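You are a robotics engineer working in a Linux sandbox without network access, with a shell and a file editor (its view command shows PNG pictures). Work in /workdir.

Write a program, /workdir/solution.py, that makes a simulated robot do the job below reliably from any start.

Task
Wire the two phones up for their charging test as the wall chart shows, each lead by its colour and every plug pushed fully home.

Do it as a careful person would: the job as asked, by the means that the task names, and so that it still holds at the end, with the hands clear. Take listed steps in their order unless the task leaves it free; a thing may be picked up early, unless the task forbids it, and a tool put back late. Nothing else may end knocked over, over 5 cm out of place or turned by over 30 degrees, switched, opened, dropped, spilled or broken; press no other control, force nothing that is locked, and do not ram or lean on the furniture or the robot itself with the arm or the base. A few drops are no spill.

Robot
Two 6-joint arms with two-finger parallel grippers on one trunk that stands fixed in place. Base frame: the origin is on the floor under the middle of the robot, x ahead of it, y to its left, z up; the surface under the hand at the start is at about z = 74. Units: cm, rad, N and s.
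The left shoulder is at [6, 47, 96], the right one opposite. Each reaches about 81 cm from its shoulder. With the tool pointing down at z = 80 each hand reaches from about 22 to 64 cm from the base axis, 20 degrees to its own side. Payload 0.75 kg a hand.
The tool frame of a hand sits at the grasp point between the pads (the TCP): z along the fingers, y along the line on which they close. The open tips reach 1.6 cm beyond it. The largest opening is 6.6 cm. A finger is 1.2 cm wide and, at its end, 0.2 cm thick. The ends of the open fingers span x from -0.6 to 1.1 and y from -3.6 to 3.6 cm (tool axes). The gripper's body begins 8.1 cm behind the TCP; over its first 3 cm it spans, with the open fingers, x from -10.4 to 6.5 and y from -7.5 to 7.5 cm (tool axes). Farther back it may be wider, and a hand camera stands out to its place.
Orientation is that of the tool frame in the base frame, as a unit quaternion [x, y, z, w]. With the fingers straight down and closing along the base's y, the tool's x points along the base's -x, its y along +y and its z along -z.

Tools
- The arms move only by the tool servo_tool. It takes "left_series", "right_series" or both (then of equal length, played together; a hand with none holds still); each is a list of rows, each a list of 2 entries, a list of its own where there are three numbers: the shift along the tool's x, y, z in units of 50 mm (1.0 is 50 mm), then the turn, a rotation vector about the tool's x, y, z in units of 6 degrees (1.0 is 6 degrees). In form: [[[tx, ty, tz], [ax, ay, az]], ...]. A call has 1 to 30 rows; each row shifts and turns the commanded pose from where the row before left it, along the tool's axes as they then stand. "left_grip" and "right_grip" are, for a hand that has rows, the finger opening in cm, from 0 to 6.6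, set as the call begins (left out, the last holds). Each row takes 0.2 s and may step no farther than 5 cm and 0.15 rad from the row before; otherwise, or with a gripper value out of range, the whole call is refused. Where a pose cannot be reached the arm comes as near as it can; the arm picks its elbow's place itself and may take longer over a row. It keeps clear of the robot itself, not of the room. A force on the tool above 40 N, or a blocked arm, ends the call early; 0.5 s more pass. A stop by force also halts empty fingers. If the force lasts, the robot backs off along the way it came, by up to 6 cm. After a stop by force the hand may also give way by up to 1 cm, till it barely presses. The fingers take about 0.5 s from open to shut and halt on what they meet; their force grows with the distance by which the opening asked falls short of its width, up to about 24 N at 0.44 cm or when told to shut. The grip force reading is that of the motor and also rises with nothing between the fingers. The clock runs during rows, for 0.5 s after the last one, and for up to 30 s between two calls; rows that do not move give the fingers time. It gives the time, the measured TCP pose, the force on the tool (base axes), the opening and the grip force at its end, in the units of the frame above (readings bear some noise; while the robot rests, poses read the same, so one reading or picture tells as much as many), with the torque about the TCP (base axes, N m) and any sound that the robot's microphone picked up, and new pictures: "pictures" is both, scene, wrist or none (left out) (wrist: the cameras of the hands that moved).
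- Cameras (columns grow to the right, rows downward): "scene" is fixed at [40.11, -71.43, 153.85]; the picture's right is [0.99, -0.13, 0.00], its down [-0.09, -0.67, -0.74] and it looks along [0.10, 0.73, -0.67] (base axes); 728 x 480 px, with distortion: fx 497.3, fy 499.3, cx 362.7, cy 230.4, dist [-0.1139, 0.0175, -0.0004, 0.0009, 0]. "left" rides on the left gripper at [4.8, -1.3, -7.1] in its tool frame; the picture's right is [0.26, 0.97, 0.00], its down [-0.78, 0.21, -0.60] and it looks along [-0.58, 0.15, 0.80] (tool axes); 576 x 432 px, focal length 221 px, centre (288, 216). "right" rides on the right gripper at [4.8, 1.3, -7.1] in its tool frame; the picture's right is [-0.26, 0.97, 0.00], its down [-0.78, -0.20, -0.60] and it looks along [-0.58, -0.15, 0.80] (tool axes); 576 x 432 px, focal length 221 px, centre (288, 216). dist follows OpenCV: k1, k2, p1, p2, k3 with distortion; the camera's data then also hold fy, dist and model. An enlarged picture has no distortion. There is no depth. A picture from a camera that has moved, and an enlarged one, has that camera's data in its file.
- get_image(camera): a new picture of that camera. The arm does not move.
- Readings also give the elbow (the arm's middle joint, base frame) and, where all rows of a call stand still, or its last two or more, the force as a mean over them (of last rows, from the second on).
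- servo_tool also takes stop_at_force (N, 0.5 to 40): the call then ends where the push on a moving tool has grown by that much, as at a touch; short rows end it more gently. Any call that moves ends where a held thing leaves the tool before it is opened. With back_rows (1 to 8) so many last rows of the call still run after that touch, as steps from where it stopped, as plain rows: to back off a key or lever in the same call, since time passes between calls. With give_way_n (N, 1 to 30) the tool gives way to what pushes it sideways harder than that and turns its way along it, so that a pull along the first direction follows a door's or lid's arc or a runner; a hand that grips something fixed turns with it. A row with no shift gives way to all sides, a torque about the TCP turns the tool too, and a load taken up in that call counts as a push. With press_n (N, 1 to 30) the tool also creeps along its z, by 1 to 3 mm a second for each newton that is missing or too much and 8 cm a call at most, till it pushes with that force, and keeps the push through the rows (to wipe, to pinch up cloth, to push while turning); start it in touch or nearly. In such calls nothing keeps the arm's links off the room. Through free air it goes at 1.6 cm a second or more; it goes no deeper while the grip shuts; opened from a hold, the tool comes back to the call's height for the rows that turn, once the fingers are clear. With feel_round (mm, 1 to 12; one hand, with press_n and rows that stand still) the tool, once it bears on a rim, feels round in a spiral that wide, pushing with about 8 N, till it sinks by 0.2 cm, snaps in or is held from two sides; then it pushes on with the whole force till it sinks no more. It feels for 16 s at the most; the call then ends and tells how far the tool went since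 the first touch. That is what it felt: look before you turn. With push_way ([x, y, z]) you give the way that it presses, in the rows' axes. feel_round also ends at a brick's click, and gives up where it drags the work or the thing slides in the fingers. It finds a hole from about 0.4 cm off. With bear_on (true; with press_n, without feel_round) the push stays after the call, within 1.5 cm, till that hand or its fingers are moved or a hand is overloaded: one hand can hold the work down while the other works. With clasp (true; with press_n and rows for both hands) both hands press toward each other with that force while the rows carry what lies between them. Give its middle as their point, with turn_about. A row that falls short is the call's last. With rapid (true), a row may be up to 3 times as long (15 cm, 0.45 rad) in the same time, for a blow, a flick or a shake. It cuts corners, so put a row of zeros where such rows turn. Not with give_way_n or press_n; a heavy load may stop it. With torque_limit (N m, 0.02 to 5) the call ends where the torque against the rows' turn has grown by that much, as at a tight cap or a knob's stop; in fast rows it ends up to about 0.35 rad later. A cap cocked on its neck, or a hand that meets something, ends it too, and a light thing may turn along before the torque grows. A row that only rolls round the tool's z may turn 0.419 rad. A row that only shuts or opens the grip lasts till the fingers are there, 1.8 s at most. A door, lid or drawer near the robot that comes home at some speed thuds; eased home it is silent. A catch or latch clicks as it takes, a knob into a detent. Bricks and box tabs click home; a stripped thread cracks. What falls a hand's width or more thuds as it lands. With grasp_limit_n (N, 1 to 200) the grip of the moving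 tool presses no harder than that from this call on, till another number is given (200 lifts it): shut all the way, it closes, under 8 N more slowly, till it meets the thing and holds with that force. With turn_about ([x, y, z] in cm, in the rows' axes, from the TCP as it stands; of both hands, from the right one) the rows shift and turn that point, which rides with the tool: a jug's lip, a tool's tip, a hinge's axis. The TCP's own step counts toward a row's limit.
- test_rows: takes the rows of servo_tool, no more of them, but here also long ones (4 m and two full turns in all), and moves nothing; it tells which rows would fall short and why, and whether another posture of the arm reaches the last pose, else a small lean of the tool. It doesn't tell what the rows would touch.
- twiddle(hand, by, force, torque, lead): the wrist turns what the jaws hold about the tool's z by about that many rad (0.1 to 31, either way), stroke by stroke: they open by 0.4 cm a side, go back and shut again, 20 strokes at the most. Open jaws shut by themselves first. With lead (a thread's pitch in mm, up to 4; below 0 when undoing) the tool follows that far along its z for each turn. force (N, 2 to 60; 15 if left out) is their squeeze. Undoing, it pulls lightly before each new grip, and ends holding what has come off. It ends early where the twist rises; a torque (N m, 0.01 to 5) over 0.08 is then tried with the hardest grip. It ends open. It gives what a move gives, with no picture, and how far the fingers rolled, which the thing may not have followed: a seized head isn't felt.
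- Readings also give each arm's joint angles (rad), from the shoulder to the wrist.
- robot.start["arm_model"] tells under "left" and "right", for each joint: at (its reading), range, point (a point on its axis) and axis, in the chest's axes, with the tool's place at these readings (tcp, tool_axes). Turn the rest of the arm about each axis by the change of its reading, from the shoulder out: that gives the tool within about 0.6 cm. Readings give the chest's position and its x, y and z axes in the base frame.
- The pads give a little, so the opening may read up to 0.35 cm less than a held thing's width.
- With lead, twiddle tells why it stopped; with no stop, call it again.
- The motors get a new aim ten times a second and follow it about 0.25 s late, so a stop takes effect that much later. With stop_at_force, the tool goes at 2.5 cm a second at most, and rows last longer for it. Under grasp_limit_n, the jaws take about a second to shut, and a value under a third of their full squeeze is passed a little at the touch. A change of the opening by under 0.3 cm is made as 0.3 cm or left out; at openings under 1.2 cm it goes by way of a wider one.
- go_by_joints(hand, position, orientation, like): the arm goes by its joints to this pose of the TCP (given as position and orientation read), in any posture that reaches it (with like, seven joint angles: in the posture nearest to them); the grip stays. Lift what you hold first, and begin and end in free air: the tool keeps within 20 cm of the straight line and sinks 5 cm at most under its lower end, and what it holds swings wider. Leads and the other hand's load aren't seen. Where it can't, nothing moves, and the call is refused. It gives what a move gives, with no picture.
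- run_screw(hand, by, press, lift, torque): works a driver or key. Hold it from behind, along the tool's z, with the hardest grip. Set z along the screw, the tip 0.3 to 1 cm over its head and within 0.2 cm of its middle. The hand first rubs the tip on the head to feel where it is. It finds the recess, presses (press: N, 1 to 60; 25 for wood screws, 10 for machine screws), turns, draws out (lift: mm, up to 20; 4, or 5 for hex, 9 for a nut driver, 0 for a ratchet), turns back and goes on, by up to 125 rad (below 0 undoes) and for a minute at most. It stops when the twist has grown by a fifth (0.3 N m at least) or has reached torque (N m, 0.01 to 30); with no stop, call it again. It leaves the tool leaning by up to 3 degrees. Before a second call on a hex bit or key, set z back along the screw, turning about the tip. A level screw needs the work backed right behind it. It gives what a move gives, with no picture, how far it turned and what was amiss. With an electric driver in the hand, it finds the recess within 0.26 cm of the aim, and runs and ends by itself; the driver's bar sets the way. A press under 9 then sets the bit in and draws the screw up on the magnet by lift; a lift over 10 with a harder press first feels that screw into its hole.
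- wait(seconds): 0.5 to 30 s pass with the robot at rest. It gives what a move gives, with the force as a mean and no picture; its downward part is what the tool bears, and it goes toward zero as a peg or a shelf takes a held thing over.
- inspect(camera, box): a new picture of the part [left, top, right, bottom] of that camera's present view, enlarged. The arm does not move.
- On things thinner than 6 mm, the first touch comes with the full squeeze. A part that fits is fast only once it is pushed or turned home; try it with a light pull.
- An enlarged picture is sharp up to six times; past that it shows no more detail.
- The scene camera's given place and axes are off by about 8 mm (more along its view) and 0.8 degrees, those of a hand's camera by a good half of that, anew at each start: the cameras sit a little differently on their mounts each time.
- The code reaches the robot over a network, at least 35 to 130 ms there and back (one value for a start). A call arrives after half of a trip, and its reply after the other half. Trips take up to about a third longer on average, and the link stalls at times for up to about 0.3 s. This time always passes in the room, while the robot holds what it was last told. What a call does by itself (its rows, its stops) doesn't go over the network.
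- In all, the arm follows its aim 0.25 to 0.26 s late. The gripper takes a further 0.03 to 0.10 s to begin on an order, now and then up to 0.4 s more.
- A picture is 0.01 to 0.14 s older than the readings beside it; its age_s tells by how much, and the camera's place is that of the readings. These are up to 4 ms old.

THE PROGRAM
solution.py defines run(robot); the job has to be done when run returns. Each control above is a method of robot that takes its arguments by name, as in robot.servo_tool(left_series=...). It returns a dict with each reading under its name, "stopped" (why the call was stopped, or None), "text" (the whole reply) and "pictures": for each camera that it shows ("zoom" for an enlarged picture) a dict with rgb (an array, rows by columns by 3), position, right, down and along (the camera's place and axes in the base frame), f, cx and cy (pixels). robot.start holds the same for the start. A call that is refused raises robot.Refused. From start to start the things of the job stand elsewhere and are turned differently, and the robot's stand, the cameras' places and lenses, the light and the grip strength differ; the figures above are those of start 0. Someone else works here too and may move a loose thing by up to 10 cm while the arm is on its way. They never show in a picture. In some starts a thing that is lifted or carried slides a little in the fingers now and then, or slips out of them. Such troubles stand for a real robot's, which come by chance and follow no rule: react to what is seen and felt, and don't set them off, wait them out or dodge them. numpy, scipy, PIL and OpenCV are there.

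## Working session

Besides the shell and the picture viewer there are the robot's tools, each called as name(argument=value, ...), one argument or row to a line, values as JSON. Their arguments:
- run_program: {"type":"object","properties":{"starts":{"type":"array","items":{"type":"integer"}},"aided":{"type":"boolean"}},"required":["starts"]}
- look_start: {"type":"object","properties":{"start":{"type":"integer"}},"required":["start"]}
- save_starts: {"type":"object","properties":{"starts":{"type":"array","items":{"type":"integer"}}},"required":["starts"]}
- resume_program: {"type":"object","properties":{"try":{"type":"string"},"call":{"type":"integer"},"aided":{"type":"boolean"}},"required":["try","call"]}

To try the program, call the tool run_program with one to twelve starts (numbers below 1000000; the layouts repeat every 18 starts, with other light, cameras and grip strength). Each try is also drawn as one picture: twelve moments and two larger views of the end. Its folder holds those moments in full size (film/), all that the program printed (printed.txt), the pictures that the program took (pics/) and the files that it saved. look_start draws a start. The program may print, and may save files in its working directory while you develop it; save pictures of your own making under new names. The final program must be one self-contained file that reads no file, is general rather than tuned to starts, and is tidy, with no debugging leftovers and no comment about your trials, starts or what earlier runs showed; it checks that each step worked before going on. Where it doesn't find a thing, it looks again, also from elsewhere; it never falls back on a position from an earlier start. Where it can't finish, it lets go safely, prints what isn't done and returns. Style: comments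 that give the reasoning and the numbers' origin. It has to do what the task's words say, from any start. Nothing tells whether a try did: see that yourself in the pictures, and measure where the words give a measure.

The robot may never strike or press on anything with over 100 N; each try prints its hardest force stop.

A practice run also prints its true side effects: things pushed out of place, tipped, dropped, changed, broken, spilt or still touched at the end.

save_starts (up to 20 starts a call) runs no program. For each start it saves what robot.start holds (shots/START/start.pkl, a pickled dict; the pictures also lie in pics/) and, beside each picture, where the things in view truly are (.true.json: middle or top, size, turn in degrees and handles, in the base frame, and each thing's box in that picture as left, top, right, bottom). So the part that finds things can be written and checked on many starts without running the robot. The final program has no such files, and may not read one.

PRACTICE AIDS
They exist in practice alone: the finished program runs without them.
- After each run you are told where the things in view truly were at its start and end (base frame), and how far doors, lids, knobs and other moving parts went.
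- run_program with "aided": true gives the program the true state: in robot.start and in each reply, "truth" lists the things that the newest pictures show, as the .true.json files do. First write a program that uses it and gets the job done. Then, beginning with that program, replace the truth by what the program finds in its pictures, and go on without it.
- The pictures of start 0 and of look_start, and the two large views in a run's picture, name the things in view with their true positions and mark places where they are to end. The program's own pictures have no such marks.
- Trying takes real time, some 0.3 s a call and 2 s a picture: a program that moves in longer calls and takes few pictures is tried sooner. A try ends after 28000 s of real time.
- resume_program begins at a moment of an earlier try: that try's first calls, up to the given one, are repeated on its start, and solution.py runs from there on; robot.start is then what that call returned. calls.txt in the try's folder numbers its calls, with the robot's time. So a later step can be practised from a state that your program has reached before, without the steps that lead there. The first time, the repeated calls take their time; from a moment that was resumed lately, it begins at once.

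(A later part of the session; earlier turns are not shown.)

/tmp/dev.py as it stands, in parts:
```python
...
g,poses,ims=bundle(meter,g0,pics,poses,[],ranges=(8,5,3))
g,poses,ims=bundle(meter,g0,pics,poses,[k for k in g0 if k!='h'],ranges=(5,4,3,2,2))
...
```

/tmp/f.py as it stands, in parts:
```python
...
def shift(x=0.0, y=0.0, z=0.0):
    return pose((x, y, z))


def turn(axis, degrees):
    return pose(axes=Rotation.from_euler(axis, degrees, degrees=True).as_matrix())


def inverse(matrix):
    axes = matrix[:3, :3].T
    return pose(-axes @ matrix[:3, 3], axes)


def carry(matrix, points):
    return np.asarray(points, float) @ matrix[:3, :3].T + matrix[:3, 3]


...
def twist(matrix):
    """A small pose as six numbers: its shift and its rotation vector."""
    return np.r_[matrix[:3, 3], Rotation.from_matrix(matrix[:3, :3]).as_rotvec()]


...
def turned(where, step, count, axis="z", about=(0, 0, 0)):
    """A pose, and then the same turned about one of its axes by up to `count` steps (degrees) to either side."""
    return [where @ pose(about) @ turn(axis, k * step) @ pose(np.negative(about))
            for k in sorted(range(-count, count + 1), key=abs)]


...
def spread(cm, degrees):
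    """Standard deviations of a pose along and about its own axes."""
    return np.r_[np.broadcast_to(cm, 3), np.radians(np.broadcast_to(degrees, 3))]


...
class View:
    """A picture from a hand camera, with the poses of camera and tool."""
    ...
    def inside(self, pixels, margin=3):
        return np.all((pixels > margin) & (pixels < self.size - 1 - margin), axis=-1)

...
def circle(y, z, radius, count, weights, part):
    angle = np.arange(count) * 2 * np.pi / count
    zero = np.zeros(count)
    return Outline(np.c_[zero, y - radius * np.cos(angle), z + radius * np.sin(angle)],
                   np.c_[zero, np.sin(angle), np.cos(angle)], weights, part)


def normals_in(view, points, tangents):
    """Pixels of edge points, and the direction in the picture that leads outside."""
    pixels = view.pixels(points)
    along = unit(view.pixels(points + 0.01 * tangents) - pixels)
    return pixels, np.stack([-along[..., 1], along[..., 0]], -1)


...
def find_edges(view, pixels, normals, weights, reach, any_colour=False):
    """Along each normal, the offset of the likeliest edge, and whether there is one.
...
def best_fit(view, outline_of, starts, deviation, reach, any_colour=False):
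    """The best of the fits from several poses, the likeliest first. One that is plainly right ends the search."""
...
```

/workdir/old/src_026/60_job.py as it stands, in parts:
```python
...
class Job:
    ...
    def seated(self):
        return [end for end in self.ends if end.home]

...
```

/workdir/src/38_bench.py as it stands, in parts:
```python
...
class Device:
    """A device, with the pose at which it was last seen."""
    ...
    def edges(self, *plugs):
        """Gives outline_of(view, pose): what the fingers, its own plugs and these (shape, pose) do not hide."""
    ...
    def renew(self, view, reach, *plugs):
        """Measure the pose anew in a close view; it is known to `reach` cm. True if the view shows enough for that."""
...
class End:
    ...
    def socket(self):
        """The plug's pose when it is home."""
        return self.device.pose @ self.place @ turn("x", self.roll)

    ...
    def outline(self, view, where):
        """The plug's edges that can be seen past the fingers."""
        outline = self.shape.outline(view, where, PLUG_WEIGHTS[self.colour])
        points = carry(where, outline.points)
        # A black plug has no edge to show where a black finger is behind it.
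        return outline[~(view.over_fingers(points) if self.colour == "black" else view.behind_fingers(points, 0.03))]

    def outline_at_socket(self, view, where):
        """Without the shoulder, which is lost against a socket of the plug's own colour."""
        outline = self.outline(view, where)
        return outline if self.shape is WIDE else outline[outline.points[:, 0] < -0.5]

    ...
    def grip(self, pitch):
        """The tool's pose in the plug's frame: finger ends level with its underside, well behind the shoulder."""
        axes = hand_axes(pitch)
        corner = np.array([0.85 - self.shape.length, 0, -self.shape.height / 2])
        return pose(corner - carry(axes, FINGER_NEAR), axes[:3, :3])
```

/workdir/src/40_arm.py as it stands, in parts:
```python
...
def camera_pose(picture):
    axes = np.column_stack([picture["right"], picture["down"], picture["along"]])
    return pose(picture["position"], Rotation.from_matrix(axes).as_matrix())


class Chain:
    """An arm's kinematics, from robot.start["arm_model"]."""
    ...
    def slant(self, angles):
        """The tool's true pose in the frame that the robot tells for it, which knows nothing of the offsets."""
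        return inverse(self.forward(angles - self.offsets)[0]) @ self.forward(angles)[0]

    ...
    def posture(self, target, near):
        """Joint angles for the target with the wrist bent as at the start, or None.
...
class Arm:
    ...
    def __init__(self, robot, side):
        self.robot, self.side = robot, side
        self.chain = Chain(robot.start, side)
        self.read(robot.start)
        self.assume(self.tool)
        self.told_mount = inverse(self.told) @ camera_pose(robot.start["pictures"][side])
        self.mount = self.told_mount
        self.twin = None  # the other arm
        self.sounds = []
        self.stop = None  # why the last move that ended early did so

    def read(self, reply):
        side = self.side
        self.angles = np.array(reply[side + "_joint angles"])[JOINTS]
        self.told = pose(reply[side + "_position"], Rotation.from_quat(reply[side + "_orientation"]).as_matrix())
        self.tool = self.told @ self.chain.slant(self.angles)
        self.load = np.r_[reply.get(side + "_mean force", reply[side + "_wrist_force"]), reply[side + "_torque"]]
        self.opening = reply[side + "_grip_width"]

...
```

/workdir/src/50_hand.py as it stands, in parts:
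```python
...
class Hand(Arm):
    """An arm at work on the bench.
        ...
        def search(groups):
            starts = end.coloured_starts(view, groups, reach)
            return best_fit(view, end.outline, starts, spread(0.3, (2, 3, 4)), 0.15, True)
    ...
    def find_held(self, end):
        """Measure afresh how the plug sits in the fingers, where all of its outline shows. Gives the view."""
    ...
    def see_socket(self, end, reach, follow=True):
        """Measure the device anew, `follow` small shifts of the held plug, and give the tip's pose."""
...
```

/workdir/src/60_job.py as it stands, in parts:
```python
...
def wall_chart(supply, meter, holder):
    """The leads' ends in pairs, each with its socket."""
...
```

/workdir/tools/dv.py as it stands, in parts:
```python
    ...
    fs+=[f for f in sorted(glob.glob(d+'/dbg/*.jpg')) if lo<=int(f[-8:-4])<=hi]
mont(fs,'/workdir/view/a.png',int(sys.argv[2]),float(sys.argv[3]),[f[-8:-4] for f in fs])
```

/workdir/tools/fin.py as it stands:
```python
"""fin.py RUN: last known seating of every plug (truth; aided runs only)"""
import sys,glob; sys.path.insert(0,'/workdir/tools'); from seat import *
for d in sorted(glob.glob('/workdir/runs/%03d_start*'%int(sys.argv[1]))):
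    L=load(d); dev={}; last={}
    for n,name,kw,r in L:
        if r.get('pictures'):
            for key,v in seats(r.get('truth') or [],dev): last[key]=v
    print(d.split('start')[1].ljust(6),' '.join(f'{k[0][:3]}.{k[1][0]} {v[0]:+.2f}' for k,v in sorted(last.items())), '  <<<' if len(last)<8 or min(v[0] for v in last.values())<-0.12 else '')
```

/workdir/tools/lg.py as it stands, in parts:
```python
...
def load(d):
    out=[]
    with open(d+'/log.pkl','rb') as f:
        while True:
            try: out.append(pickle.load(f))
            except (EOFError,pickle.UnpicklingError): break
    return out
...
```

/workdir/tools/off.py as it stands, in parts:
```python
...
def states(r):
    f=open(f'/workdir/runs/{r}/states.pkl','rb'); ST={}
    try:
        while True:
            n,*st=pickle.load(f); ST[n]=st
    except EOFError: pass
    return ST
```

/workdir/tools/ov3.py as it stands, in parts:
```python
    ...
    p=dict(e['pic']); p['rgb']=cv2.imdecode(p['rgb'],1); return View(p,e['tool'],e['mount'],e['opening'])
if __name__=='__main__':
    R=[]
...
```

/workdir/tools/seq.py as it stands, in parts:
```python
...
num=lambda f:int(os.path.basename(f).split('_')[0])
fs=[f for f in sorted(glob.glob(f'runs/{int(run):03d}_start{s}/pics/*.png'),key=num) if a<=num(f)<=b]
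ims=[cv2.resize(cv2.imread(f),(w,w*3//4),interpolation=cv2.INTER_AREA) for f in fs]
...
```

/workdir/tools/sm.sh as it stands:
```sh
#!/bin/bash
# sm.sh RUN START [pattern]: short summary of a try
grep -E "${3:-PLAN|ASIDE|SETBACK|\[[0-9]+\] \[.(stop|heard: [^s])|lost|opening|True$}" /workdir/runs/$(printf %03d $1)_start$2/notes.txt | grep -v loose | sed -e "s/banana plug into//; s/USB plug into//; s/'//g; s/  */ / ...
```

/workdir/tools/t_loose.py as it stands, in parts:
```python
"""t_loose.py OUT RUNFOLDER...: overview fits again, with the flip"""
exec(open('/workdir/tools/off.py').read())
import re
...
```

```bash
cd /workdir && cat tools/off.py; cat > tools/rp407.py <<'EOF'
exec(open('/workdir/tools/off.py').read())
import json,os
def note(*a): pass
LAST=[]
def keep(f): LAST[:]=[f]
L=load('/workdir/runs/061_start14407'); ST=states('061_start14407')
start=L[0][3] if isinstance(L[0],tuple) else L[0]
hs,es,ds=ST[484]
chain=Chain(start,'right'); chain.offsets=hs[1]['offsets']
mount,told_mount=hs[1]['mount'],hs[1]['told_mount']
def getview(n,opening=hs[1]['opening'],run='059_start14407'):
    f=glob.glob(f'/workdir/runs/{run}/pics/{n}_*.json')[0]; p=json.load(open(f)); p['rgb']=cv2.imread(f[:-4]+'png')[...,::-1]
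    told=camera_pose(p)@inverse(told_mount)
    off=chain.offsets; chain.offsets=0*off; a=chain.posture(told,hs[1]['angles']); chain.offsets=off
    return View(p,told@chain.slant(a),mount,opening)
def draw(view,outline,where,im=None,k=1):
    im=cv2.resize(view.rgb.astype('u1'),None,fx=k,fy=k,interpolation=cv2.INTER_CUBIC) if im is None else im
    px,nr=normals_in(view,carry(where,outline.points),outline.tangents@where[:3,:3].T)
    ok=view.inside(px)
    off,found=find_edges(view,px[ok],nr[ok],outline.weights[ok],2.5,True)
    for u,o,f in zip((px[ok]+0.5)*k-0.5,off,found):
        cv2.circle(im,(int(u[0]*16),int(u[1]*16)),20,(0,255,255) if f and abs(o)<1.2 else (255,0,255),-1,cv2.LINE_AA,4)
    return im
def six(T):
    t=twist(T); return f'{t[:3].round(2)} {np.degrees(t[3:]).round(1)}'
def fresh():
    devs=[Device(n) for n in("supply","meter","holder")]; ends=wall_chart(*devs)
    for d,o in zip(devs,ds): d.pose=o[0]
    for e,o in zip(ends,es): e.home,e.roll=o[:2]
    h=Hand.__new__(Hand); h.opening=hs[1]['opening']; h.held=hs[1]['held']
    return h,ends[7]
if __name__=='__main__':
    h,end=fresh(); ims=[]
    print('nominal',six(end.grip(58)@h.held))
    for n,kind in ((516,'find'),(518,2.0),(521,'find'),(522,-0.6),(524,0.6),(526,0.4),(528,0.4),(530,.5),(532,.5),(534,.5),(536,.5),(538,.5),(540,.5),(542,.5),(545,.5)):
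        v=getview(n); h.tool=v.tool; h.look_at=lambda *a:v
        if kind=='find':
            h.find_held(end); print(n,'held',six(end.grip(58)@h.held),LAST[0].share,LAST[0].count)
            ims.append(draw(v,end.outline(v,v.tool@h.held),v.tool@h.held))
        else:
            t=h.see_socket(end,abs(kind),follow=0<kind<2); print(n,'tip',six(t),end.device.fit,'held',six(end.grip(58)@h.held))
            im=draw(v,end.outline_at_socket(v,v.tool@h.held),v.tool@h.held)
            ims.append(draw(v,end.device.edges((end.shape,v.tool@h.held))(v,end.device.pose),end.device.pose,im))
    sel=[ims[i] for i in (0,2,3,5,6,14)]
    cv2.imwrite('/workdir/view/a.png',np.vstack([np.hstack(sel[:3]),np.hstack(sel[3:])])[...,::-1])
EOF
python3 tools/rp407.py
```

```text
"""offline: exec the solution + dev helpers"""
import sys,glob; sys.path.insert(0,'/workdir/tools')
exec(''.join(open(f).read() for f in sorted(glob.glob('/workdir/src/[0-9]*.py'))+['/workdir/tools/dev.py']))
from lg import load,getpic; from mont import mont
class FakeRobot:
    def __init__(s,start): s.start=start

def states(r):
    f=open(f'/workdir/runs/{r}/states.pkl','rb'); ST={}
    try:
        while True:
            n,*st=pickle.load(f); ST[n]=st
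    except EOFError: pass
    return ST
nominal [-0.21  0.01 -0.14] [-0.7  0.7  0.5]
516 held [-0.11  0.02 -0.15] [0.6 4.2 0.3] 0.5357142857142857 30
518 tip [-5.38 -0.19  7.48] [ -1.9 -16.2   1.8] (0.89, 118) held [-0.11  0.02 -0.15] [0.6 4.2 0.3]
521 held [-0.07  0.03 -0.14] [2.  3.3 0.8] 0.8703703703703703 47
522 tip [-2.61 -0.2   1.04] [  0.6 -16.9   2.3] (1.0, 41) held [-0.07  0.03 -0.14] [2.  3.3 0.8]
524 tip [-1.09  0.07  1.13] [  0.1 -16.5   4.2] (0.85, 40) held [-0.06  0.03 -0.15] [2.1 3.5 0.8]
526 tip [-0.66  0.03  1.16] [ -0.2 -16.5   3.8] (0.82, 41) held [-0.06  0.03 -0.15] [2.1 3.6 0.9]
528 tip [0.54 0.04 1.1 ] [ -0.5 -16.4   3.9] (0.81, 44) held [-0.04  0.03 -0.16] [2.1 3.6 0.9]
530 tip [0.55 0.08 1.08] [ -0.5 -16.5   4.2] (0.81, 42) held [-0.04  0.03 -0.17] [2.1 3.5 1. ]
532 tip [0.55 0.1  1.08] [ -0.7 -16.4   4.4] (0.81, 42) held [-0.04  0.03 -0.17] [2.1 3.5 1. ]
534 tip [0.53 0.11 1.09] [ -0.9 -16.4   4.4] (0.77, 41) held [-0.05  0.03 -0.16] [2.1 3.4 1. ]
536 tip [0.53 0.11 1.1 ] [ -0.7 -16.6   4.4] (0.79, 42) held [-0.05  0.03 -0.15] [2.1 3.2 1. ]
538 tip [0.55 0.14 1.1 ] [ -0.6 -16.8   4.3] (0.8, 43) held [-0.04  0.03 -0.16] [2.1 3.1 0.9]
540 tip [0.54 0.15 1.1 ] [ -1.1 -16.7   4.8] (0.81, 44) held [-0.03  0.03 -0.16] [2.1 3.1 1. ]
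542 tip [0.57 0.16 1.1 ] [ -0.8 -16.9   4.6] (0.8, 43) held [-0.03  0.03 -0.16] [2.1 3.  1. ]
545 tip [0.56 0.17 1.11] [ -0.9 -17.1   4.8] (0.82, 45) held [-0.03  0.03 -0.15] [2.1 2.8 0.9]
```

View /workdir/view/a.png

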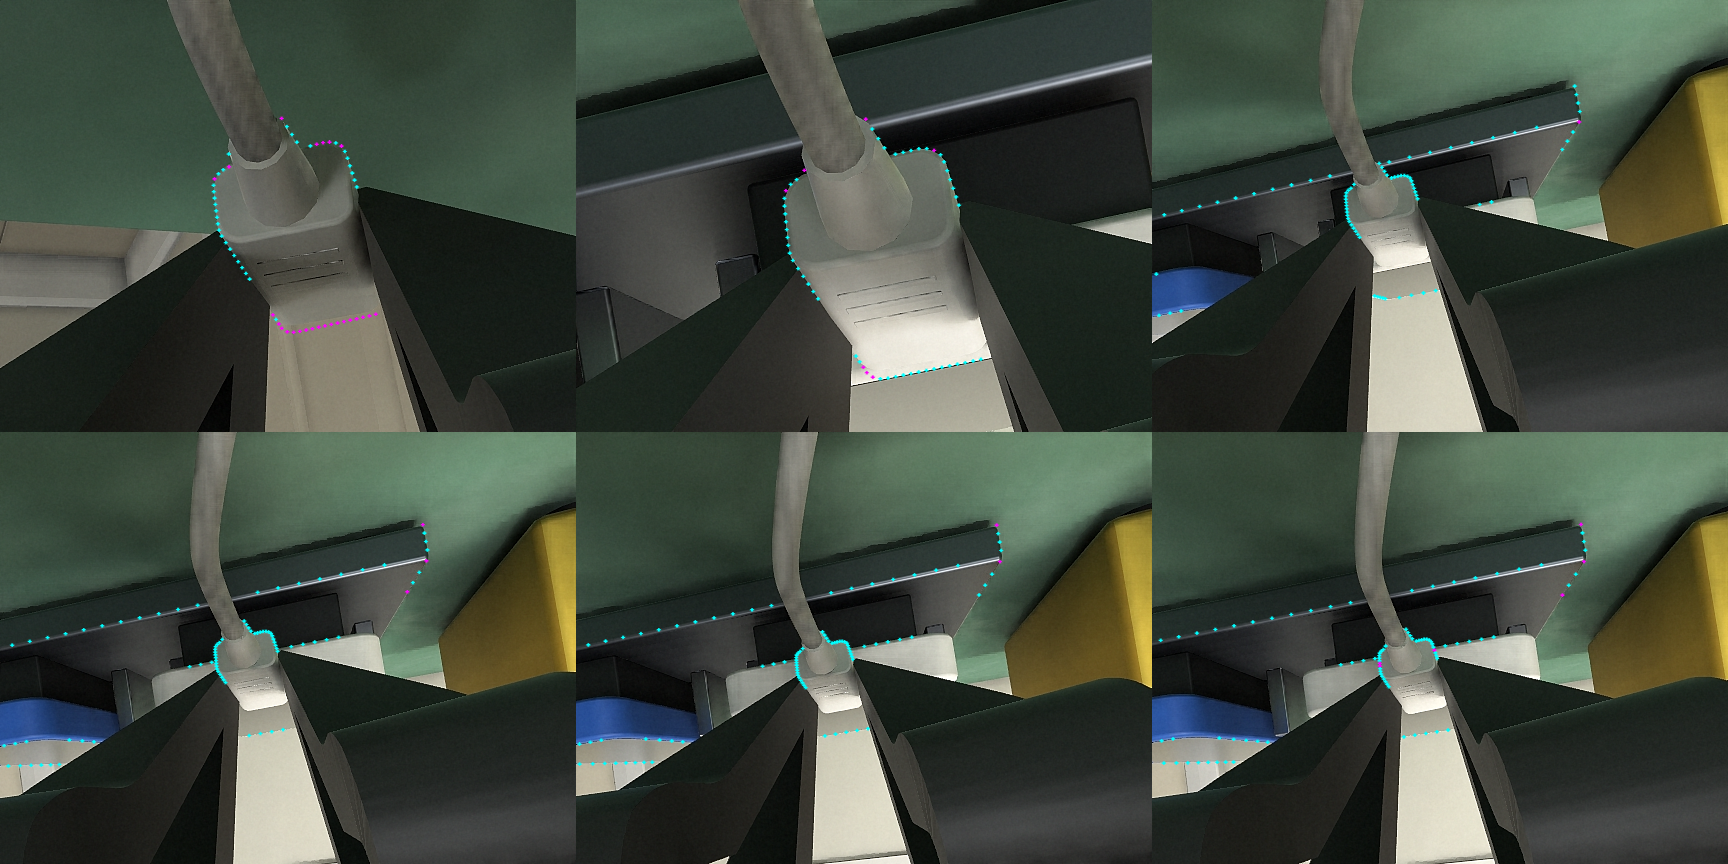

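```bash
cd /workdir && cat > tools/rp407b.py <<'EOF'
__name__='x'
exec(open('/workdir/tools/rp407.py').read())
rng=np.random.default_rng(0)
v=getview(516); ims=[]; wrong=None
for k in range(12):
    h,end=fresh(); h.tool=v.tool; h.look_at=lambda *a:v
    h.held=inverse(end.grip(58))@shift(*(rng.normal(0,.15,3)*(1,0,1)))@turn('y',rng.normal(0,1.5))
    try: h.find_held(end)
    except Setback as s: print('setback')
    t=twist(end.grip(58)@h.held); print(six(end.grip(58)@h.held),round(LAST[0].share,2),LAST[0].count)
    if t[4]>0.2 and wrong is None: wrong=h.held; ims.append(draw(v,end.outline(v,v.tool@h.held),v.tool@h.held))
if wrong is not None:
    v=getview(521); h.held=wrong; h.tool=v.tool; h.look_at=lambda *a:v; h.find_held(end); print(521,six(end.grip(58)@h.held),round(LAST[0].share,2),LAST[0].count)
    ims.append(draw(v,end.outline(v,v.tool@h.held),v.tool@h.held))
h,end=fresh(); end.home=True
v1,v=getview(555,6.6),getview(556,6.6)
end.device.renew(v1,2.0); end.device.renew(v,0.2)
play, tilts = (3, 6, 6), turned(np.eye(4), 12, 1) + turned(turn("y", -12), 12, 1)
guesses = (end.socket() @ tilt @ shift(x=-out) for out in (0, 0.2, end.shape.tip / 2) for tilt in tilts)
fit = best_fit(v, end.outline_at_socket, guesses, spread((0.4, 0.06, 0.06), play), 0.25, any_colour=True)
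print('seated',six(inverse(end.socket())@fit.pose),fit.share,fit.count)
ims.append(draw(v,end.outline_at_socket(v,fit.pose),fit.pose))
cv2.imwrite('/workdir/view/a.png',np.hstack(ims)[...,::-1])
EOF
python3 tools/rp407b.py
python3 - <<'EOF'
import glob,re,collections
c=collections.Counter(); 
for f in sorted(glob.glob('/workdir/runs/0[3-6]*/notes.txt')):
    ls=[l for l in open(f) if re.search(r' (push|MISS|SETBACK|PLAN|SEATED|OPTIONS) ',l)]
    for a,b in zip(ls,ls[1:]+['']):
        if ' push ' in a and ' push ' not in b:
            if a.rstrip().endswith('True'): c['snap',a.split()[3]]+=1
            elif 'MISS' in b or 'SETBACK' in b: c['miss']+=1
            else: c['silent']+=1; print(f[14:-10],a.strip()[:110])
print(sorted(c.items(),key=str))
EOF
```

```text
[-0.22 -0.03 -0.76] [ 1.8 20.3 -1.3] 0.66 35
[-0.22 -0.04 -0.76] [ 1.8 20.2 -1.6] 0.64 34
[-0.09  0.02 -0.15] [1.  4.1 0.3] 0.56 31
[-0.09  0.02 -0.15] [1.  4.2 0.3] 0.57 32
[-0.2  -0.04 -0.77] [ 1.8 20.2 -1.3] 0.63 33
[-0.09  0.02 -0.16] [1.  4.3 0.2] 0.57 31
[-0.09  0.02 -0.15] [1.  3.9 0.3] 0.56 31
[-0.23 -0.04 -0.75] [ 1.7 20.3 -1.6] 0.69 36
[-0.09  0.02 -0.15] [1.1 4.1 0.3] 0.56 31
[-0.1   0.02 -0.16] [0.9 4.5 0.2] 0.54 29
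[-0.23 -0.04 -0.76] [ 1.7 20.3 -1.6] 0.65 34
[-0.12 -0.01 -0.24] [ 0.6  6.9 -0.5] 0.62 34
521 [-0.06  0.02 -0.14] [2.2 3.3 0.6] 0.87 48
seated [-0.07  0.12  0.01] [ 0.9  0.1 -0.5] 0.7833333333333333 47
030_start13 508 R push 14 [0.7  0.03 0.01] [-15.32  -0.36   1.87] slid 0.04
030_start4 512 R push 14 [ 0.81 -0.05 -0.04] [-13.95   0.41   3.7 ] slid -0.01
032_start15 616 R push 14 [ 0.75 -0.03 -0.15] [-13.7   -1.2    2.81] slid 0.03
032_start6 514 R push 14 [ 0.94  0.22 -0.12] [-13.83   0.17   1.72] slid -0.09
033_start5 323 L push 17 [ 1.66 -0.04  0.07] [-16.84   0.98   1.68] slid 0.12
034_start111 282 L push 17 [ 1.81 -0.   -0.02] [-15.29  -0.22   1.55] slid 0.0
034_start133 425 R push 20 [0.83 0.05 0.14] [-22.26  -2.47   2.18] slid 0.03
034_start140 343 L push 17 [1.65 0.01 0.1 ] [-15.43  -0.98   2.48] slid 0.03
036_start34 491 R push 22 [0.59 0.07 0.24] [-14.22   2.89  -1.87] slid 0.4
038_start47 25 R push 14 [ 0.83 -0.02  0.17] [-15.02  -0.6    2.83] slid 0.04
038_start47 51 R push 14 [0.81 0.1  0.04] [-14.16  -0.25   2.01] slid 0.01
038_start47 84 R push 15 [0.84 0.08 0.19] [-18.54  -3.6    0.83] slid 0.02
038_start47 188 L push 14 [1.68 0.   0.03] [-15.58   0.54   2.39] slid 0.05
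038_start47 222 L push 14 [1.59 0.15 0.05] [-14.51   0.37   2.61] slid 0.02
038_start47 251 L push 14 [ 1.79  0.08 -0.09] [-13.56  -1.01   1.78] slid 0.03
038_start47 277 L push 14 [1.55 0.1  0.07] [-13.62  -1.74   3.19] slid 0.04
042_start39 247 L push 17 [ 1.64  0.08 -0.27] [-10.41  -1.25  -2.61] slid 0.04
042_start601 631 R push 17 [ 0.78  0.07 -0.02] [-16.01   0.89   2.01] slid 0.01
042_start603 794 L push 14 [0.96 0.06 0.09] [-11.78  -3.82   2.25] slid 0.01
042_start603 848 R push 14 [ 0.78 -0.01 -0.08] [-15.52  -2.85   2.81] slid 0.04
044_start2701 241 L push 17 [ 1.73  0.04 -0.03] [-20.06   1.45   2.81] slid 0.06
044_start2706 300 L push 17 [ 1.66  0.09 -0.5 ] [-15.19  -0.52   0.92] slid 0.05
044_start2706 575 L push 15 [1.53 0.05 0.  ] [-10.39  -0.93  -1.13] slid 0.05
045_start3609 513 L push 17 [ 1.86  0.   -0.14] [-17.64  -0.52   1.72] slid 0.04
057_start12607 383 R push 17 [0.88 0.04 0.07] [-16.36   0.39   1.8 ] slid 0.02
058_start12610 443 R push 18.5 [ 0.59 -0.01  0.07] [-13.29   1.33   0.47] slid 0.03
[('miss', 37), ('silent', 26), (('snap', '11.5'), 21), (('snap', '13'), 404), (('snap', '14'), 506), (('snap', '15'), 237), (('snap', '16'), 46), (('snap', '17'), 11), (('snap', '18.5'), 6), (('snap', '20'), 4), (('snap', '22'), 4), (('snap', '7'), 2)]
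```

View /workdir/view/a.png

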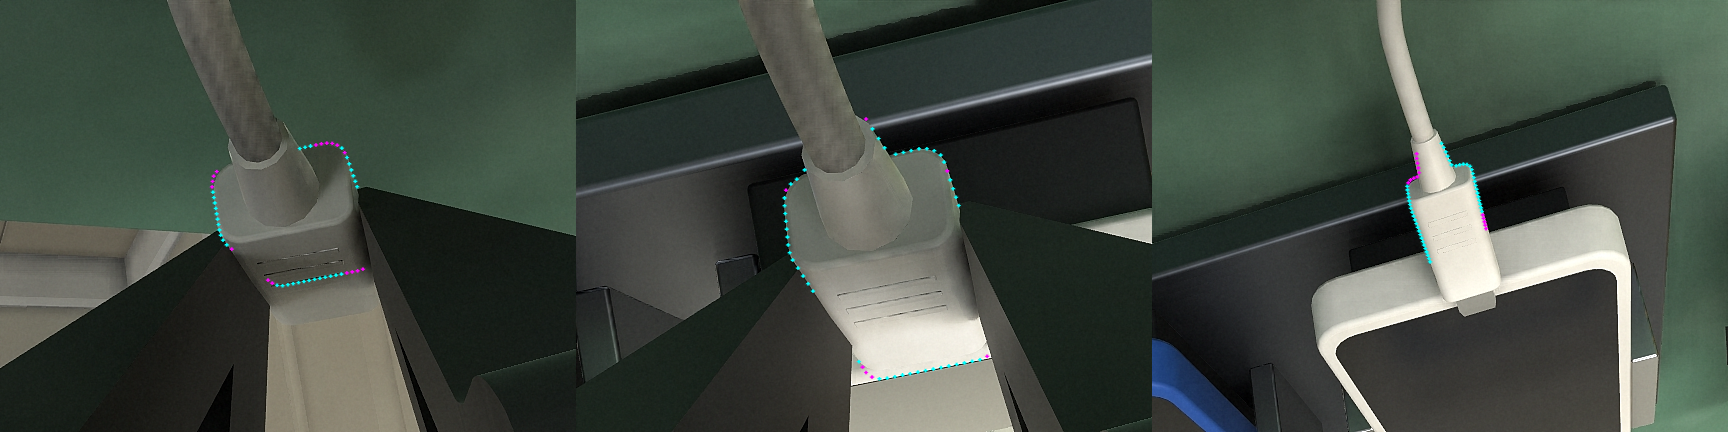

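```bash
cd /workdir && f(){ echo "== $1"; awk -v a=$2 -v b=$3 '{n=$1; gsub(/[^0-9]/,"",n)} n+0>=a && n+0<=b' runs/$1/notes.txt | grep -E "push|SWEEP|heard|PLAN|MISS|held change" | sed -e "s/'//g; s/  */ /g" | cut -c1-120; }; f 058_start12610 415 446; f 057_start12607 355 386; f 045_start3609 485 516; f 044_start2701 215 244; python3 tools/fin.py 57; python3 tools/fin.py 44 | grep 2701;  python3 tools/fin.py 45 | grep 3609
```

```text
== 058_start12610
418 R held change [0.02 0.03 0.12] [ 0.5 -4.5 1.1] 0.79 42 1.19
425 R SWEEP 0 [ 0.33 -0.95] [ 0.25 -0. 0.16] [-6.09 -1.32 3.16]
427 R push 7 [0.3 0.03 0.13] [-8.02 -0.2 2.52] slid 0.01
429 R push 10 [0.4 0.01 0.12] [-7.14 0.6 0.03] slid -0.0
431 R push 11.5 [0.42 0.01 0.1 ] [-12. -0.45 1.77] slid 0.01
433 R push 13 [0.47 0.02 0.07] [-13.94 -1.19 2.24] slid -0.01
435 R push 14 [ 0.48 -0. 0.08] [-13.86 -0.38 2.82] slid 0.01
437 R push 15 [ 0.49 -0. 0.08] [-12.5 1.06 1.53] slid 0.03
439 R push 16 [0.51 0.01 0.05] [-15.61 -0.46 0.18] slid 0.03
441 R push 17 [ 0.51 -0. 0.08] [-16.8 0.57 0.62] slid 0.03
443 R push 18.5 [ 0.59 -0.01 0.07] [-13.29 1.33 0.47] slid 0.03
== 057_start12607
367 R SWEEP 0 [ 0.9 -0.45] [0.14 0.16 0.04] [-8.39 -3.81 3.7 ]
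369 R push 7 [0.25 0.06 0.03] [-5.23 3.09 -0.07] slid 0.01
371 R push 10 [0.37 0.05 0.06] [-8.49 4.2 -0.04] slid 0.03
373 R push 11.5 [0.47 0.04 0.05] [-9.94 1.49 0.97] slid 0.0
375 R push 13 [0.67 0.02 0.03] [-7.14 1.7 -0.81] slid 0.02
377 R push 14 [0.84 0.01 0.02] [-8.88 3.92 -0.41] slid 0.01
379 R push 15 [0.86 0.03 0.03] [-13.97 -0.3 0.9 ] slid 0.02
381 R push 16 [0.85 0.01 0.06] [-15.35 -0.13 1.29] slid 0.05
383 R push 17 [0.88 0.04 0.07] [-16.36 0.39 1.8 ] slid 0.02
== 045_start3609
497 L SWEEP 0 [-0.67 -0.75] [ 0.49 0.02 -0.1 ] [-2. -0.52 -1.26]
499 L push 7 [ 0.9 -0.03 -0.11] [-1.56 -1.47 0.17] slid -0.0
501 L push 10 [ 1.15 0.01 -0.14] [-3.39 -2.33 -3.36] slid 0.0
503 L push 11.5 [ 1.31 -0. -0.13] [-5.67 -3.05 -2.43] slid -0.03
505 L push 13 [ 1.53 0.02 -0.14] [-9.8 -0.5 0.34] slid -0.0
507 L push 14 [ 1.68 0. -0.16] [-6.87 -2.32 -2.03] slid -0.0
509 L push 15 [ 1.87 -0.01 -0.15] [-9.81 -1.71 -1.88] slid 0.01
511 L push 16 [ 1.87 -0.01 -0.12] [-15.9 -1.17 1.73] slid 0.03
513 L push 17 [ 1.86 0. -0.14] [-17.64 -0.52 1.72] slid 0.04
== 044_start2701
218 L held change [0.01 0. 0.06] [-0. -3.6 0.1] 0.93 41 0.97
225 L SWEEP 0 [-0.8 -0.61] [0.45 0. 0. ] [-2.08 0.39 -0.88]
227 L push 7 [ 0.7 0.02 -0.04] [-4.3 -1.19 1.73] slid -0.02
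229 L push 10 [ 1.12 -0.01 -0.05] [-2.01 -4.44 -2.47] slid -0.01
231 L held change [-0.02 -0. 0.01] [-0. 0.2 0.1] 0.69 20 0.97
231 L push 11.5 [ 1.23 0.01 -0.07] [-7.27 -3.07 -1.94] slid -0.02
233 L push 13 [ 1.32 0.01 -0.09] [-9.5 -1.32 -0.23] slid -0.02
235 L push 14 [ 1.55 0.03 -0.01] [-7.19 -2.73 -3.48] slid -0.01
237 L push 15 [ 1.71 0.05 -0.01] [-11.24 -2.97 0.1 ] slid 0.0
239 L push 16 [ 1.71 0.06 -0.01] [-15.18 -0.7 1.55] slid 0.01
241 L push 17 [ 1.73 0.04 -0.03] [-20.06 1.45 2.81] slid 0.06
10804  bla.m +0.06 bla.s +0.00 blu.h -0.01 blu.m -0.10 red.m +0.04 red.s -0.04 whi.h +0.05 whi.m -0.06 
10809  bla.m -0.02 bla.s -0.03 blu.h -0.04 blu.m +0.02 red.m +0.00 red.s +0.03 whi.h -0.01 whi.m -0.00 
10815  bla.m +0.05 bla.s -0.01 blu.h -0.12 blu.m +0.05 red.m +0.05 red.s -0.00 whi.h -0.10 whi.m +0.05 
12600  bla.m +0.05 bla.s -0.01 blu.h +0.00 blu.m -0.05 red.m +0.05 red.s -0.00 whi.h -0.01 whi.m +0.05 
12601  bla.m -0.09 bla.s -0.01 blu.h -0.01 blu.m +0.06 red.m -0.07 red.s -0.04 whi.h -0.06 whi.m +0.03 
12602  bla.m +0.05 bla.s -0.01 blu.h -0.02 blu.m +0.05 red.m +0.05 red.s -0.04 whi.h +0.05 whi.m +0.05 
12603  bla.m +0.01 bla.s -0.02 blu.h -0.10 blu.m -0.02 red.m -0.05 red.s -0.05 whi.h +0.06 whi.m -0.06 
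12605  bla.m +0.05 bla.s +0.01 blu.h -0.01 blu.m -0.05 red.m +0.05 red.s +0.06 whi.h -0.10 whi.m +0.05 
12606  bla.m +0.05 bla.s +0.03 blu.h -0.10 blu.m -0.05 red.m +0.05 red.s -0.06 whi.h -0.00 whi.m -0.05 
12607  bla.m -0.07 bla.s -0.01 blu.h -0.01 blu.m +0.05 red.m -0.00 red.s -0.00 whi.h +0.01 whi.m -0.01 
1811   bla.m -0.07 bla.s -0.04 blu.h +0.00 blu.m +0.04 red.m -0.11 red.s +0.01 whi.h +0.09 whi.m -0.01 
2711   bla.m -0.07 bla.s -0.04 blu.h -0.09 blu.m +0.04 red.m -0.11 red.s +0.01 whi.h -0.00 whi.m -0.01 
2701   bla.m -0.09 bla.s -0.01 blu.h -0.02 blu.m +0.06 red.m +0.02 red.s -0.04 whi.h -0.16 whi.m +0.03   <<<
3609      <<<
```

```bash
cd /workdir && ls -la sets | head -40; cat tools/mk3.py | head -60; du -sh runs; df -h /workdir | tail -1
```

```text
total 4090248
drwxr-xr-x  2 agent agent       4096 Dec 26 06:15 .
drwxr-xr-x 12 agent agent       4096 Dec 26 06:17 ..
-rw-r--r--  1 agent agent   34102428 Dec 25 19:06 030_start13.pkl
-rw-r--r--  1 agent agent   40080151 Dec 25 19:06 030_start19.pkl
-rw-r--r--  1 agent agent   34555734 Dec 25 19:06 030_start2.pkl
-rw-r--r--  1 agent agent   38638504 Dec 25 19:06 030_start3.pkl
-rw-r--r--  1 agent agent   37757434 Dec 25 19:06 030_start4.pkl
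-rw-r--r--  1 agent agent   53889703 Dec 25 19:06 030_start6.pkl
-rw-r--r--  1 agent agent   31311545 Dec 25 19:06 030_start8.pkl
-rw-r--r--  1 agent agent   44393536 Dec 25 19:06 030_start9.pkl
-rw-r--r--  1 agent agent   39927672 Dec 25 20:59 033_start0.pkl
-rw-r--r--  1 agent agent   42508273 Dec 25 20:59 033_start1.pkl
-rw-r--r--  1 agent agent   38505240 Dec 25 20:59 033_start10.pkl
-rw-r--r--  1 agent agent   35248888 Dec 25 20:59 033_start14.pkl
-rw-r--r--  1 agent agent   35822374 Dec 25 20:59 033_start15.pkl
-rw-r--r--  1 agent agent   41408200 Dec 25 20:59 033_start2.pkl
-rw-r--r--  1 agent agent   34223793 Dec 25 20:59 033_start5.pkl
-rw-r--r--  1 agent agent   46233726 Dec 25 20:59 033_start7.pkl
-rw-r--r--  1 agent agent   37741862 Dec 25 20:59 034_start1003.pkl
-rw-r--r--  1 agent agent   38844404 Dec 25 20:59 034_start111.pkl
-rw-r--r--  1 agent agent   38465139 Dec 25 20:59 034_start112.pkl
-rw-r--r--  1 agent agent   33155056 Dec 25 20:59 034_start116.pkl
-rw-r--r--  1 agent agent   35702341 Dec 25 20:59 034_start117.pkl
-rw-r--r--  1 agent agent   39447848 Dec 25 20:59 034_start121.pkl
-rw-r--r--  1 agent agent   41760433 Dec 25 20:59 034_start133.pkl
-rw-r--r--  1 agent agent   41477053 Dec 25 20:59 034_start140.pkl
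-rw-r--r--  1 agent agent   35919521 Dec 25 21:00 034_start205.pkl
-rw-r--r--  1 agent agent   36617822 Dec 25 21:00 034_start318.pkl
-rw-r--r--  1 agent agent   39419278 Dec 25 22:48 035_start0.pkl
-rw-r--r--  1 agent agent   41588082 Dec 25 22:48 035_start1.pkl
-rw-r--r--  1 agent agent   34473647 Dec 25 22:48 035_start1003.pkl
-rw-r--r--  1 agent agent   34999330 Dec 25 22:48 035_start112.pkl
-rw-r--r--  1 agent agent   35200654 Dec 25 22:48 035_start117.pkl
-rw-r--r--  1 agent agent   33788119 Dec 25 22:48 035_start14.pkl
-rw-r--r--  1 agent agent   38407232 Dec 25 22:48 035_start15.pkl
-rw-r--r--  1 agent agent   33263594 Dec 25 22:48 035_start17.pkl
-rw-r--r--  1 agent agent   37798333 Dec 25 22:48 035_start205.pkl
-rw-r--r--  1 agent agent   33795253 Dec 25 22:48 035_start318.pkl
-rw-r--r--  1 agent agent   32746865 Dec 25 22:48 035_start5.pkl
"""mk3.py: offline set of all socket views of the holder"""
exec(open('/workdir/tools/off.py').read())
import re
items=[]
for d in sorted(glob.glob('runs/03[3-7]_*')):
    r=d[5:]; want={}; cur=None
    if r.startswith('037'): cur=('blue','holder')
    for l in open(d+'/notes.txt'):
        m=re.search(r'(PLAN|SEATED) (\w+) .*into (\w+)',l)
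        if m: cur=m.groups()[1:]
        m=re.search(r'^(\d+) (\w) tip \[\s*(\S+) ',l)
        if m and cur and cur[1]=='holder': want[int(m.group(1))]=(cur[0],int(m.group(2)=='R'),float(m.group(3)))
    ST=states(r); f=open(d+'/log.pkl','rb')
    while True:
        try: n,name,kw,rep=pickle.load(f)
        except Exception: break
        if n in want and rep['pictures'] and n in ST:
            col,k,x=want[n]
            if x>-0.3 and n%3: continue
            h0,h1=ST[n-1][0][k],ST[n][0][k]
            if h1['held'] is None: continue
            items.append(dict(r=r,n=n,col=col,x=x,pic=list(rep['pictures'].values())[0],tool=h0['tool'],mount=h0['mount'],opening=h0['opening'],held=h1['held'],before=ST[n-1][2][2][0],after=ST[n][2][2][0],homes=[e[0] for e in ST[n][1]]))
pickle.dump(items,open('sets/holder.pkl','wb')); print(len(items))
35G	runs
/dev/vda        252G   40G   42G  50% /
```

```bash
cd /workdir; cat > tools/mk4.py <<'EOF'
"""mk4.py RUNS: offline set of all find_held views and seated views"""
exec(open('/workdir/tools/off.py').read())
import re,os
for d in sum([sorted(glob.glob(f'runs/{int(r):03d}_*')) for r in sys.argv[1:]],[]):
    r=d[5:]
    if not os.path.exists(d+'/states.pkl') or not os.path.exists(d+'/notes.txt'): continue
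    names=[str(e) for e in wall_chart(*[Device(n) for n in("supply","meter","holder")])]
    tips=set(); plan={}; snaps=[]; seated={}; other=set()
    for l in open(d+'/notes.txt'):
        w=l.split()
        if not w[0].isdigit(): continue
        n=int(w[0])
        if w[2] in('tip','socket'): tips.add(n)
        if w[2] in('PLAN','SEATED'):
            plan[n]=[i for i,s in enumerate(names) if s in l][0]
            if w[2]=='SEATED': seated[n]=(plan[n],int(w[1]=='R'))
        if w[2]=='push': snaps.append((n,l.rstrip().endswith('True')))
    ST=states(r); f=open(d+'/log.pkl','rb'); items=[]
    while True:
        try: n,name,kw,rep=pickle.load(f)
        except Exception: break
        if name!='inspect' or n not in ST: continue
        pic=list(rep['pictures'].values())[0]; k=int(kw['camera']=='right'); h0,h1=ST[n-1][0][k],ST[n][0][k]
        base=dict(r=r,n=n,pic=pic,tool=h0['tool'],mount=h0['mount'],opening=h0['opening'])
        if n in seated:
            i=seated[n][0]; items.append(dict(base,kind='seated',end=i,devs=ST[n][2],es=ST[n][1]))
        elif h0['held'] is not None and n not in tips and pic['f']>600 and any(m<n for m in plan):
            i=plan[max(m for m in plan if m<n)]; m=n; final=None
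            while m in ST and ST[m][0][k]['held'] is not None: final=ST[m][0][k]['held']; m+=1
            ok=any(n<a<=m and s for a,s in snaps)
            items.append(dict(base,kind='find',end=i,held0=h0['held'],held1=h1['held'],final=final,ok=ok,devs=ST[n][2],es=ST[n][1]))
    pickle.dump(items,open(f'sets/h_{r}.pkl','wb')); print(r,len(items),end='; ',flush=True)
EOF
ls -d runs/04[2-9]* runs/05* runs/06* | sed 's/_start.*//' | uniq -c | tr '\n' ' '; (python3 tools/mk4.py 42 44 45 48 49 50 > /tmp/a.txt 2>&1 &  python3 tools/mk4.py 51 53 54 55 56 57 58 61 > /tmp/b.txt 2>&1; wait); tail -c 400 /tmp/a.txt; tail -c 400 /tmp/b.txt; ls sets/h_* | wc -l
```

```text
      8 runs/042      12 runs/043      12 runs/044      12 runs/045      12 runs/046      12 runs/047       3 runs/050       8 runs/051       9 runs/052       9 runs/053       1 runs/054       1 runs/055       1 runs/056      12 runs/057      12 runs/058       9 runs/059       9 runs/060       1 runs/061 45; 044_start2708 25; 044_start2710 25; 044_start2711 35; 044_start2712 25; 044_start2713 25; 044_start2715 24; 044_start2717 25; 045_start3603 24; 045_start3604 24; 045_start3605 24; 045_start3607 24; 045_start3608 24; 045_start3609 24; 045_start3611 24; 045_start3614 24; 045_start3616 24; 045_start3621 24; 045_start3625 24; 045_start3629 24; 050_start5412 24; 050_start9002 24; 050_start9014 24; 4; 057_start12601 24; 057_start12602 26; 057_start12603 24; 057_start12605 24; 057_start12606 38; 057_start12607 24; 057_start1811 24; 057_start2711 24; 058_start12606 24; 058_start12608 26; 058_start12609 24; 058_start12610 34; 058_start12611 25; 058_start12612 24; 058_start12613 24; 058_start12614 24; 058_start12615 24; 058_start12616 24; 058_start12617 25; 058_start12624 24; 061_start14407 24; 71
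```

```bash
cd /workdir && cat > tools/t_h4.py <<'EOF'
"""replay find_held on sets/h_*: t_h4.py OUT [patch.py]"""
__name__='x'
exec(open('/workdir/tools/rp407.py').read())
from multiprocessing import Pool
for p in sys.argv[2:]: exec(open(p).read())
def mk(it):
    devs=[Device(n) for n in("supply","meter","holder")]; ends=wall_chart(*devs)
    for d,o in zip(devs,it['devs']): d.pose=o[0]
    for e,o in zip(ends,it['es']): e.home,e.roll=o[:2]
    p=dict(it['pic']); p['rgb']=cv2.imdecode(p['rgb'],1); v=View(p,it['tool'],it['mount'],it['opening'])
    h=Hand.__new__(Hand); h.tool=v.tool; h.opening=v.opening; h.look_at=lambda *a:v
    return h,ends[it['end']],v
def one(f):
    out=[]
    for it in pickle.load(open(f,'rb')):
        if it['kind']!='find': continue
        h,e,v=mk(it); h.held=it['held0']; ok=True; LAST[:]=[]
        try: h.find_held(e)
        except Setback: ok=False
        if not LAST: continue
        pv=lambda a,b: np.degrees(twist(inverse(a)@b)[4])
        out.append(dict(r=it['r'],n=it['n'],end=it['end'],ok=ok,share=LAST[0].share,count=LAST[0].count,moved=pv(it['held0'],h.held),err=pv(it['final'],h.held),snap=it['ok'],held=h.held))
    return out
if sys.argv[1]!='-':
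  import __main__; __main__.one=one; one.__module__='__main__'
  with Pool(2) as P: R=sum(P.map(one,sorted(glob.glob('/workdir/sets/h_*.pkl'))),[])
  pickle.dump(R,open(f'/tmp/{sys.argv[1]}.pkl','wb'))
  print(len(R),'fail',sum(not r['ok'] for r in R))
  for i in range(8):
    X=[r for r in R if r['end']==i]; print(i,len(X),'share',np.percentile([r['share'] for r in X],[2,10,50]),'|err|',np.percentile([abs(r['err']) for r in X if r['snap']],[50,90,98]),'|moved|',np.percentile([abs(r['moved']) for r in X],[50,90,98]))
  for r in R:
    if not r['ok'] or abs(r['moved'])>7 or abs(r['err'])>5: print(r['r'][:3],r['r'][9:],r['n'],r['end'],'ok' if r['ok'] else 'FAIL','sh %.2f %d moved %.0f err %.0f'%(r['share'],r['count'],r['moved'],r['err']),'snap' if r['snap'] else '')
EOF
time OMP_NUM_THREADS=1 python3 tools/t_h4.py base
```

```text
1210 fail 1
0 144 share [0.92 0.95 0.98] |err| [0.4  1.01 2.61] |moved| [0.23 1.26 3.42]
1 144 share [0.88 0.96 0.98] |err| [0.45 1.13 2.62] |moved| [0.16 1.32 2.35]
2 158 share [0.77 0.88 0.97] |err| [0.37 2.06 2.84] |moved| [0.35 2.26 7.13]
3 150 share [0.85 0.91 0.98] |err| [0.42 1.37 1.98] |moved| [0.33 1.64 4.01]
4 146 share [0.86 0.91 0.95] |err| [0.98 2.81 4.36] |moved| [0.19 1.3  2.83]
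5 151 share [0.82 0.87 0.94] |err| [0.99 2.12 2.91] |moved| [0.32 2.4  6.02]
6 167 share [0.81 0.87 0.95] |err| [1.11 2.72 4.99] |moved| [0.39 1.83 3.76]
7 150 share [0.64 0.74 0.92] |err| [0.72 1.9  5.04] |moved| [0.36 2.12 7.35]
042 39 721 7 ok sh 0.97 57 moved -7 err 0 
042 39 747 7 ok sh 0.69 37 moved 0 err 13 snap
042 39 752 7 ok sh 0.90 53 moved -12 err 0 snap
042 520 89 4 ok sh 0.95 58 moved -1 err 11 snap
042 520 99 4 ok sh 0.95 60 moved -5 err 6 snap
042 601 238 3 ok sh 0.96 27 moved -8 err 0 snap
042 601 486 4 ok sh 0.93 54 moved -1 err 7 snap
042 601 537 6 ok sh 0.97 58 moved -0 err 22 snap
042 601 547 6 ok sh 0.98 61 moved -18 err 5 snap
042 602 169 0 ok sh 0.93 38 moved -7 err 1 snap
042 602 582 7 ok sh 0.92 46 moved -7 err 0 snap
042 603 226 2 ok sh 0.94 32 moved -8 err 1 snap
042 603 735 0 ok sh 0.96 44 moved -8 err 0 snap
042 604 175 0 ok sh 0.92 47 moved -7 err 0 snap
042 604 671 7 ok sh 0.91 51 moved -7 err 0 snap
042 606 177 2 ok sh 1.00 18 moved -7 err 0 snap
042 609 169 2 ok sh 0.90 26 moved -7 err -0 snap
044 2706 272 2 ok sh 1.00 27 moved 3 err -5 
044 2706 277 2 ok sh 1.00 27 moved -0 err -5 
045 3604 354 6 ok sh 0.94 58 moved -1 err 6 snap
045 3605 409 5 ok sh 0.98 56 moved -10 err 4 snap
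045 3625 539 7 ok sh 0.54 29 moved 10 err 10 snap
045 3625 544 7 ok sh 0.92 48 moved -10 err 1 snap
051 5404 368 6 ok sh 0.96 55 moved -1 err 15 snap
051 5404 378 6 ok sh 0.93 55 moved -13 err 2 snap
051 5404 416 5 ok sh 0.98 53 moved 0 err 6 snap
054 10815 334 1 FAIL sh 0.40 17 moved 0 err 0 
057 12602 426 5 ok sh 0.96 49 moved -0 err 28 
057 12602 431 5 ok sh 0.93 57 moved -32 err -4 
057 12603 469 7 ok sh 0.95 55 moved -0 err 6 snap
057 12606 280 2 ok sh 0.92 23 moved 2 err -6 
057 12606 285 2 ok sh 0.96 24 moved 0 err -6 
057 12606 501 2 ok sh 0.90 28 moved 12 err 0 
real	1m9.533s
user	2m5.023s
sys	0m7.310s
```

```bash
cd /workdir && cat > tools/v_h4.py <<'EOF'
"""v_h4.py RESULT run.start.n ...: draw the replayed fits"""
args=sys.argv[1:] if 'sys' in dir() else __import__('sys').argv[1:]
import sys; sys.argv=['x','-']
exec(open('/workdir/tools/t_h4.py').read())
R=pickle.load(open(f'/tmp/{args[0]}.pkl','rb')); ims=[]
for a in args[1:]:
    run,s,n=a.split('.'); r=f'{int(run):03d}_start{s}'
    it=[i for i in pickle.load(open(f'/workdir/sets/h_{r}.pkl','rb')) if i['n']==int(n)][0]
    res=[x for x in R if x['r']==r and x['n']==int(n)][0]
    h,e,v=mk(it); v2=copy.copy(v); v2.rgb=255*(v.rgb/255)**0.6
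    im=draw(v,e.outline(v,v.tool@res['held']),v.tool@res['held'],v2.rgb.astype('u1').copy())
    im=np.ascontiguousarray(im[40:,90:490]); cv2.putText(im,a+' %.2f %.0f'%(res['share'],res['moved']),(5,18),0,0.55,(255,255,0),2); ims.append(im)
while len(ims)%4: ims.append(0*ims[0])
cv2.imwrite('/workdir/view/a.png',np.vstack([np.hstack(ims[i:i+4]) for i in range(0,len(ims),4)])[...,::-1])
EOF
python3 tools/v_h4.py base 42.39.747 42.39.752 45.3625.539 45.3625.544 57.12606.280 57.12606.285 57.12606.501 44.2706.277; bash tools/sm.sh 57 12606 "held change|PLAN black|SETB" | head -30
```

```text
133 L held change [ 0.13 -0.01 -0.01] [-1.1 -0.2 -0.6] 0.96 45 1.0
220 L PLAN black meter MINUS 0.91 left 58 0 0.91
270 L PLAN black supply MINUS 0.8 left 40 0 0.8
299 L held change [ 0.05 0. -0.08] [-0.1 1.5 -0.1] 0.74 17 0.98
311 L held change [-0. 0. -0.01] [-0. 0. 0.] 0.74 20 0.98
315 L held change [-0.09 0. -0.01] [-0. 0.3 0.3] 0.69 24 0.98
318 L held change [ 0.01 -0. 0. ] [-0. -0. 0.] 0.74 20 0.98
322 L held change [ 0.01 0. -0. ] [-0. 0. 0.] 0.74 20 0.98
328 L held change [ 0. 0. -0.] [-0. -0. -0.] 0.74 20 0.98
332 L held change [-0.06 -0.01 0.02] [-0.1 -0.4 -0. ] 0.71 24 0.98
337 L held change [ 0. 0. -0.] [-0. 0. -0.] 0.74 20 0.98
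339 L held change [ 0.01 0. -0. ] [-0. -0. 0.] 0.74 20 0.98
345 L held change [ 0.01 0. -0. ] [-0. 0. 0.] 0.7 19 0.98
349 L held change [-0.03 -0. -0. ] [0. 0.1 0.1] 0.69 25 0.98
352 L held change [ 0.01 0. -0.01] [ 0. 0.1 -0. ] 0.74 25 0.98
354 L held change [0.01 0. 0. ] [-0. -0. -0.] 0.74 25 0.98
358 L held change [-0.01 0.01 -0. ] [-0. 0.1 -0.1] 0.72 26 0.98
360 L held change [ 0.02 0. -0. ] [-0. -0. 0.] 0.67 24 0.98
362 L held change [ 0.01 0. -0.01] [-0. 0. 0.] 0.69 25 0.98
370 L SETBACK black supply MINUS the plug does not go in
447 R held change [-0.08 -0.04 0.14] [-0.8 -1.4 -1. ] 0.86 51 1.6
489 L PLAN black supply MINUS 0.8 left 40 0 0.8
501 L held change [ 0.58 0.06 -0.58] [-0.4 12.3 0.2] 0.9 28 0.98
504 L SETBACK black supply MINUS another cord lies across the plug
573 R held change [-0.14 0.01 0.01] [-0.1 0.5 0.8] 0.9 46 1.18
653 L PLAN black supply MINUS 0.8 left 40 0 0.8
663 L held change [ 0.15 0.03 -0.13] [-0.9 2.6 -0.2] 1.0 25 0.98
668 L held change [-0.21 -0.01 0. ] [-0.5 1.3 0.8] 0.92 24 0.98
737 L held change [-0.06 0.02 -0.11] [0.2 3. 0.8] 1.0 26 0.98
797 L SETBACK black supply MINUS the plug does not go in
```

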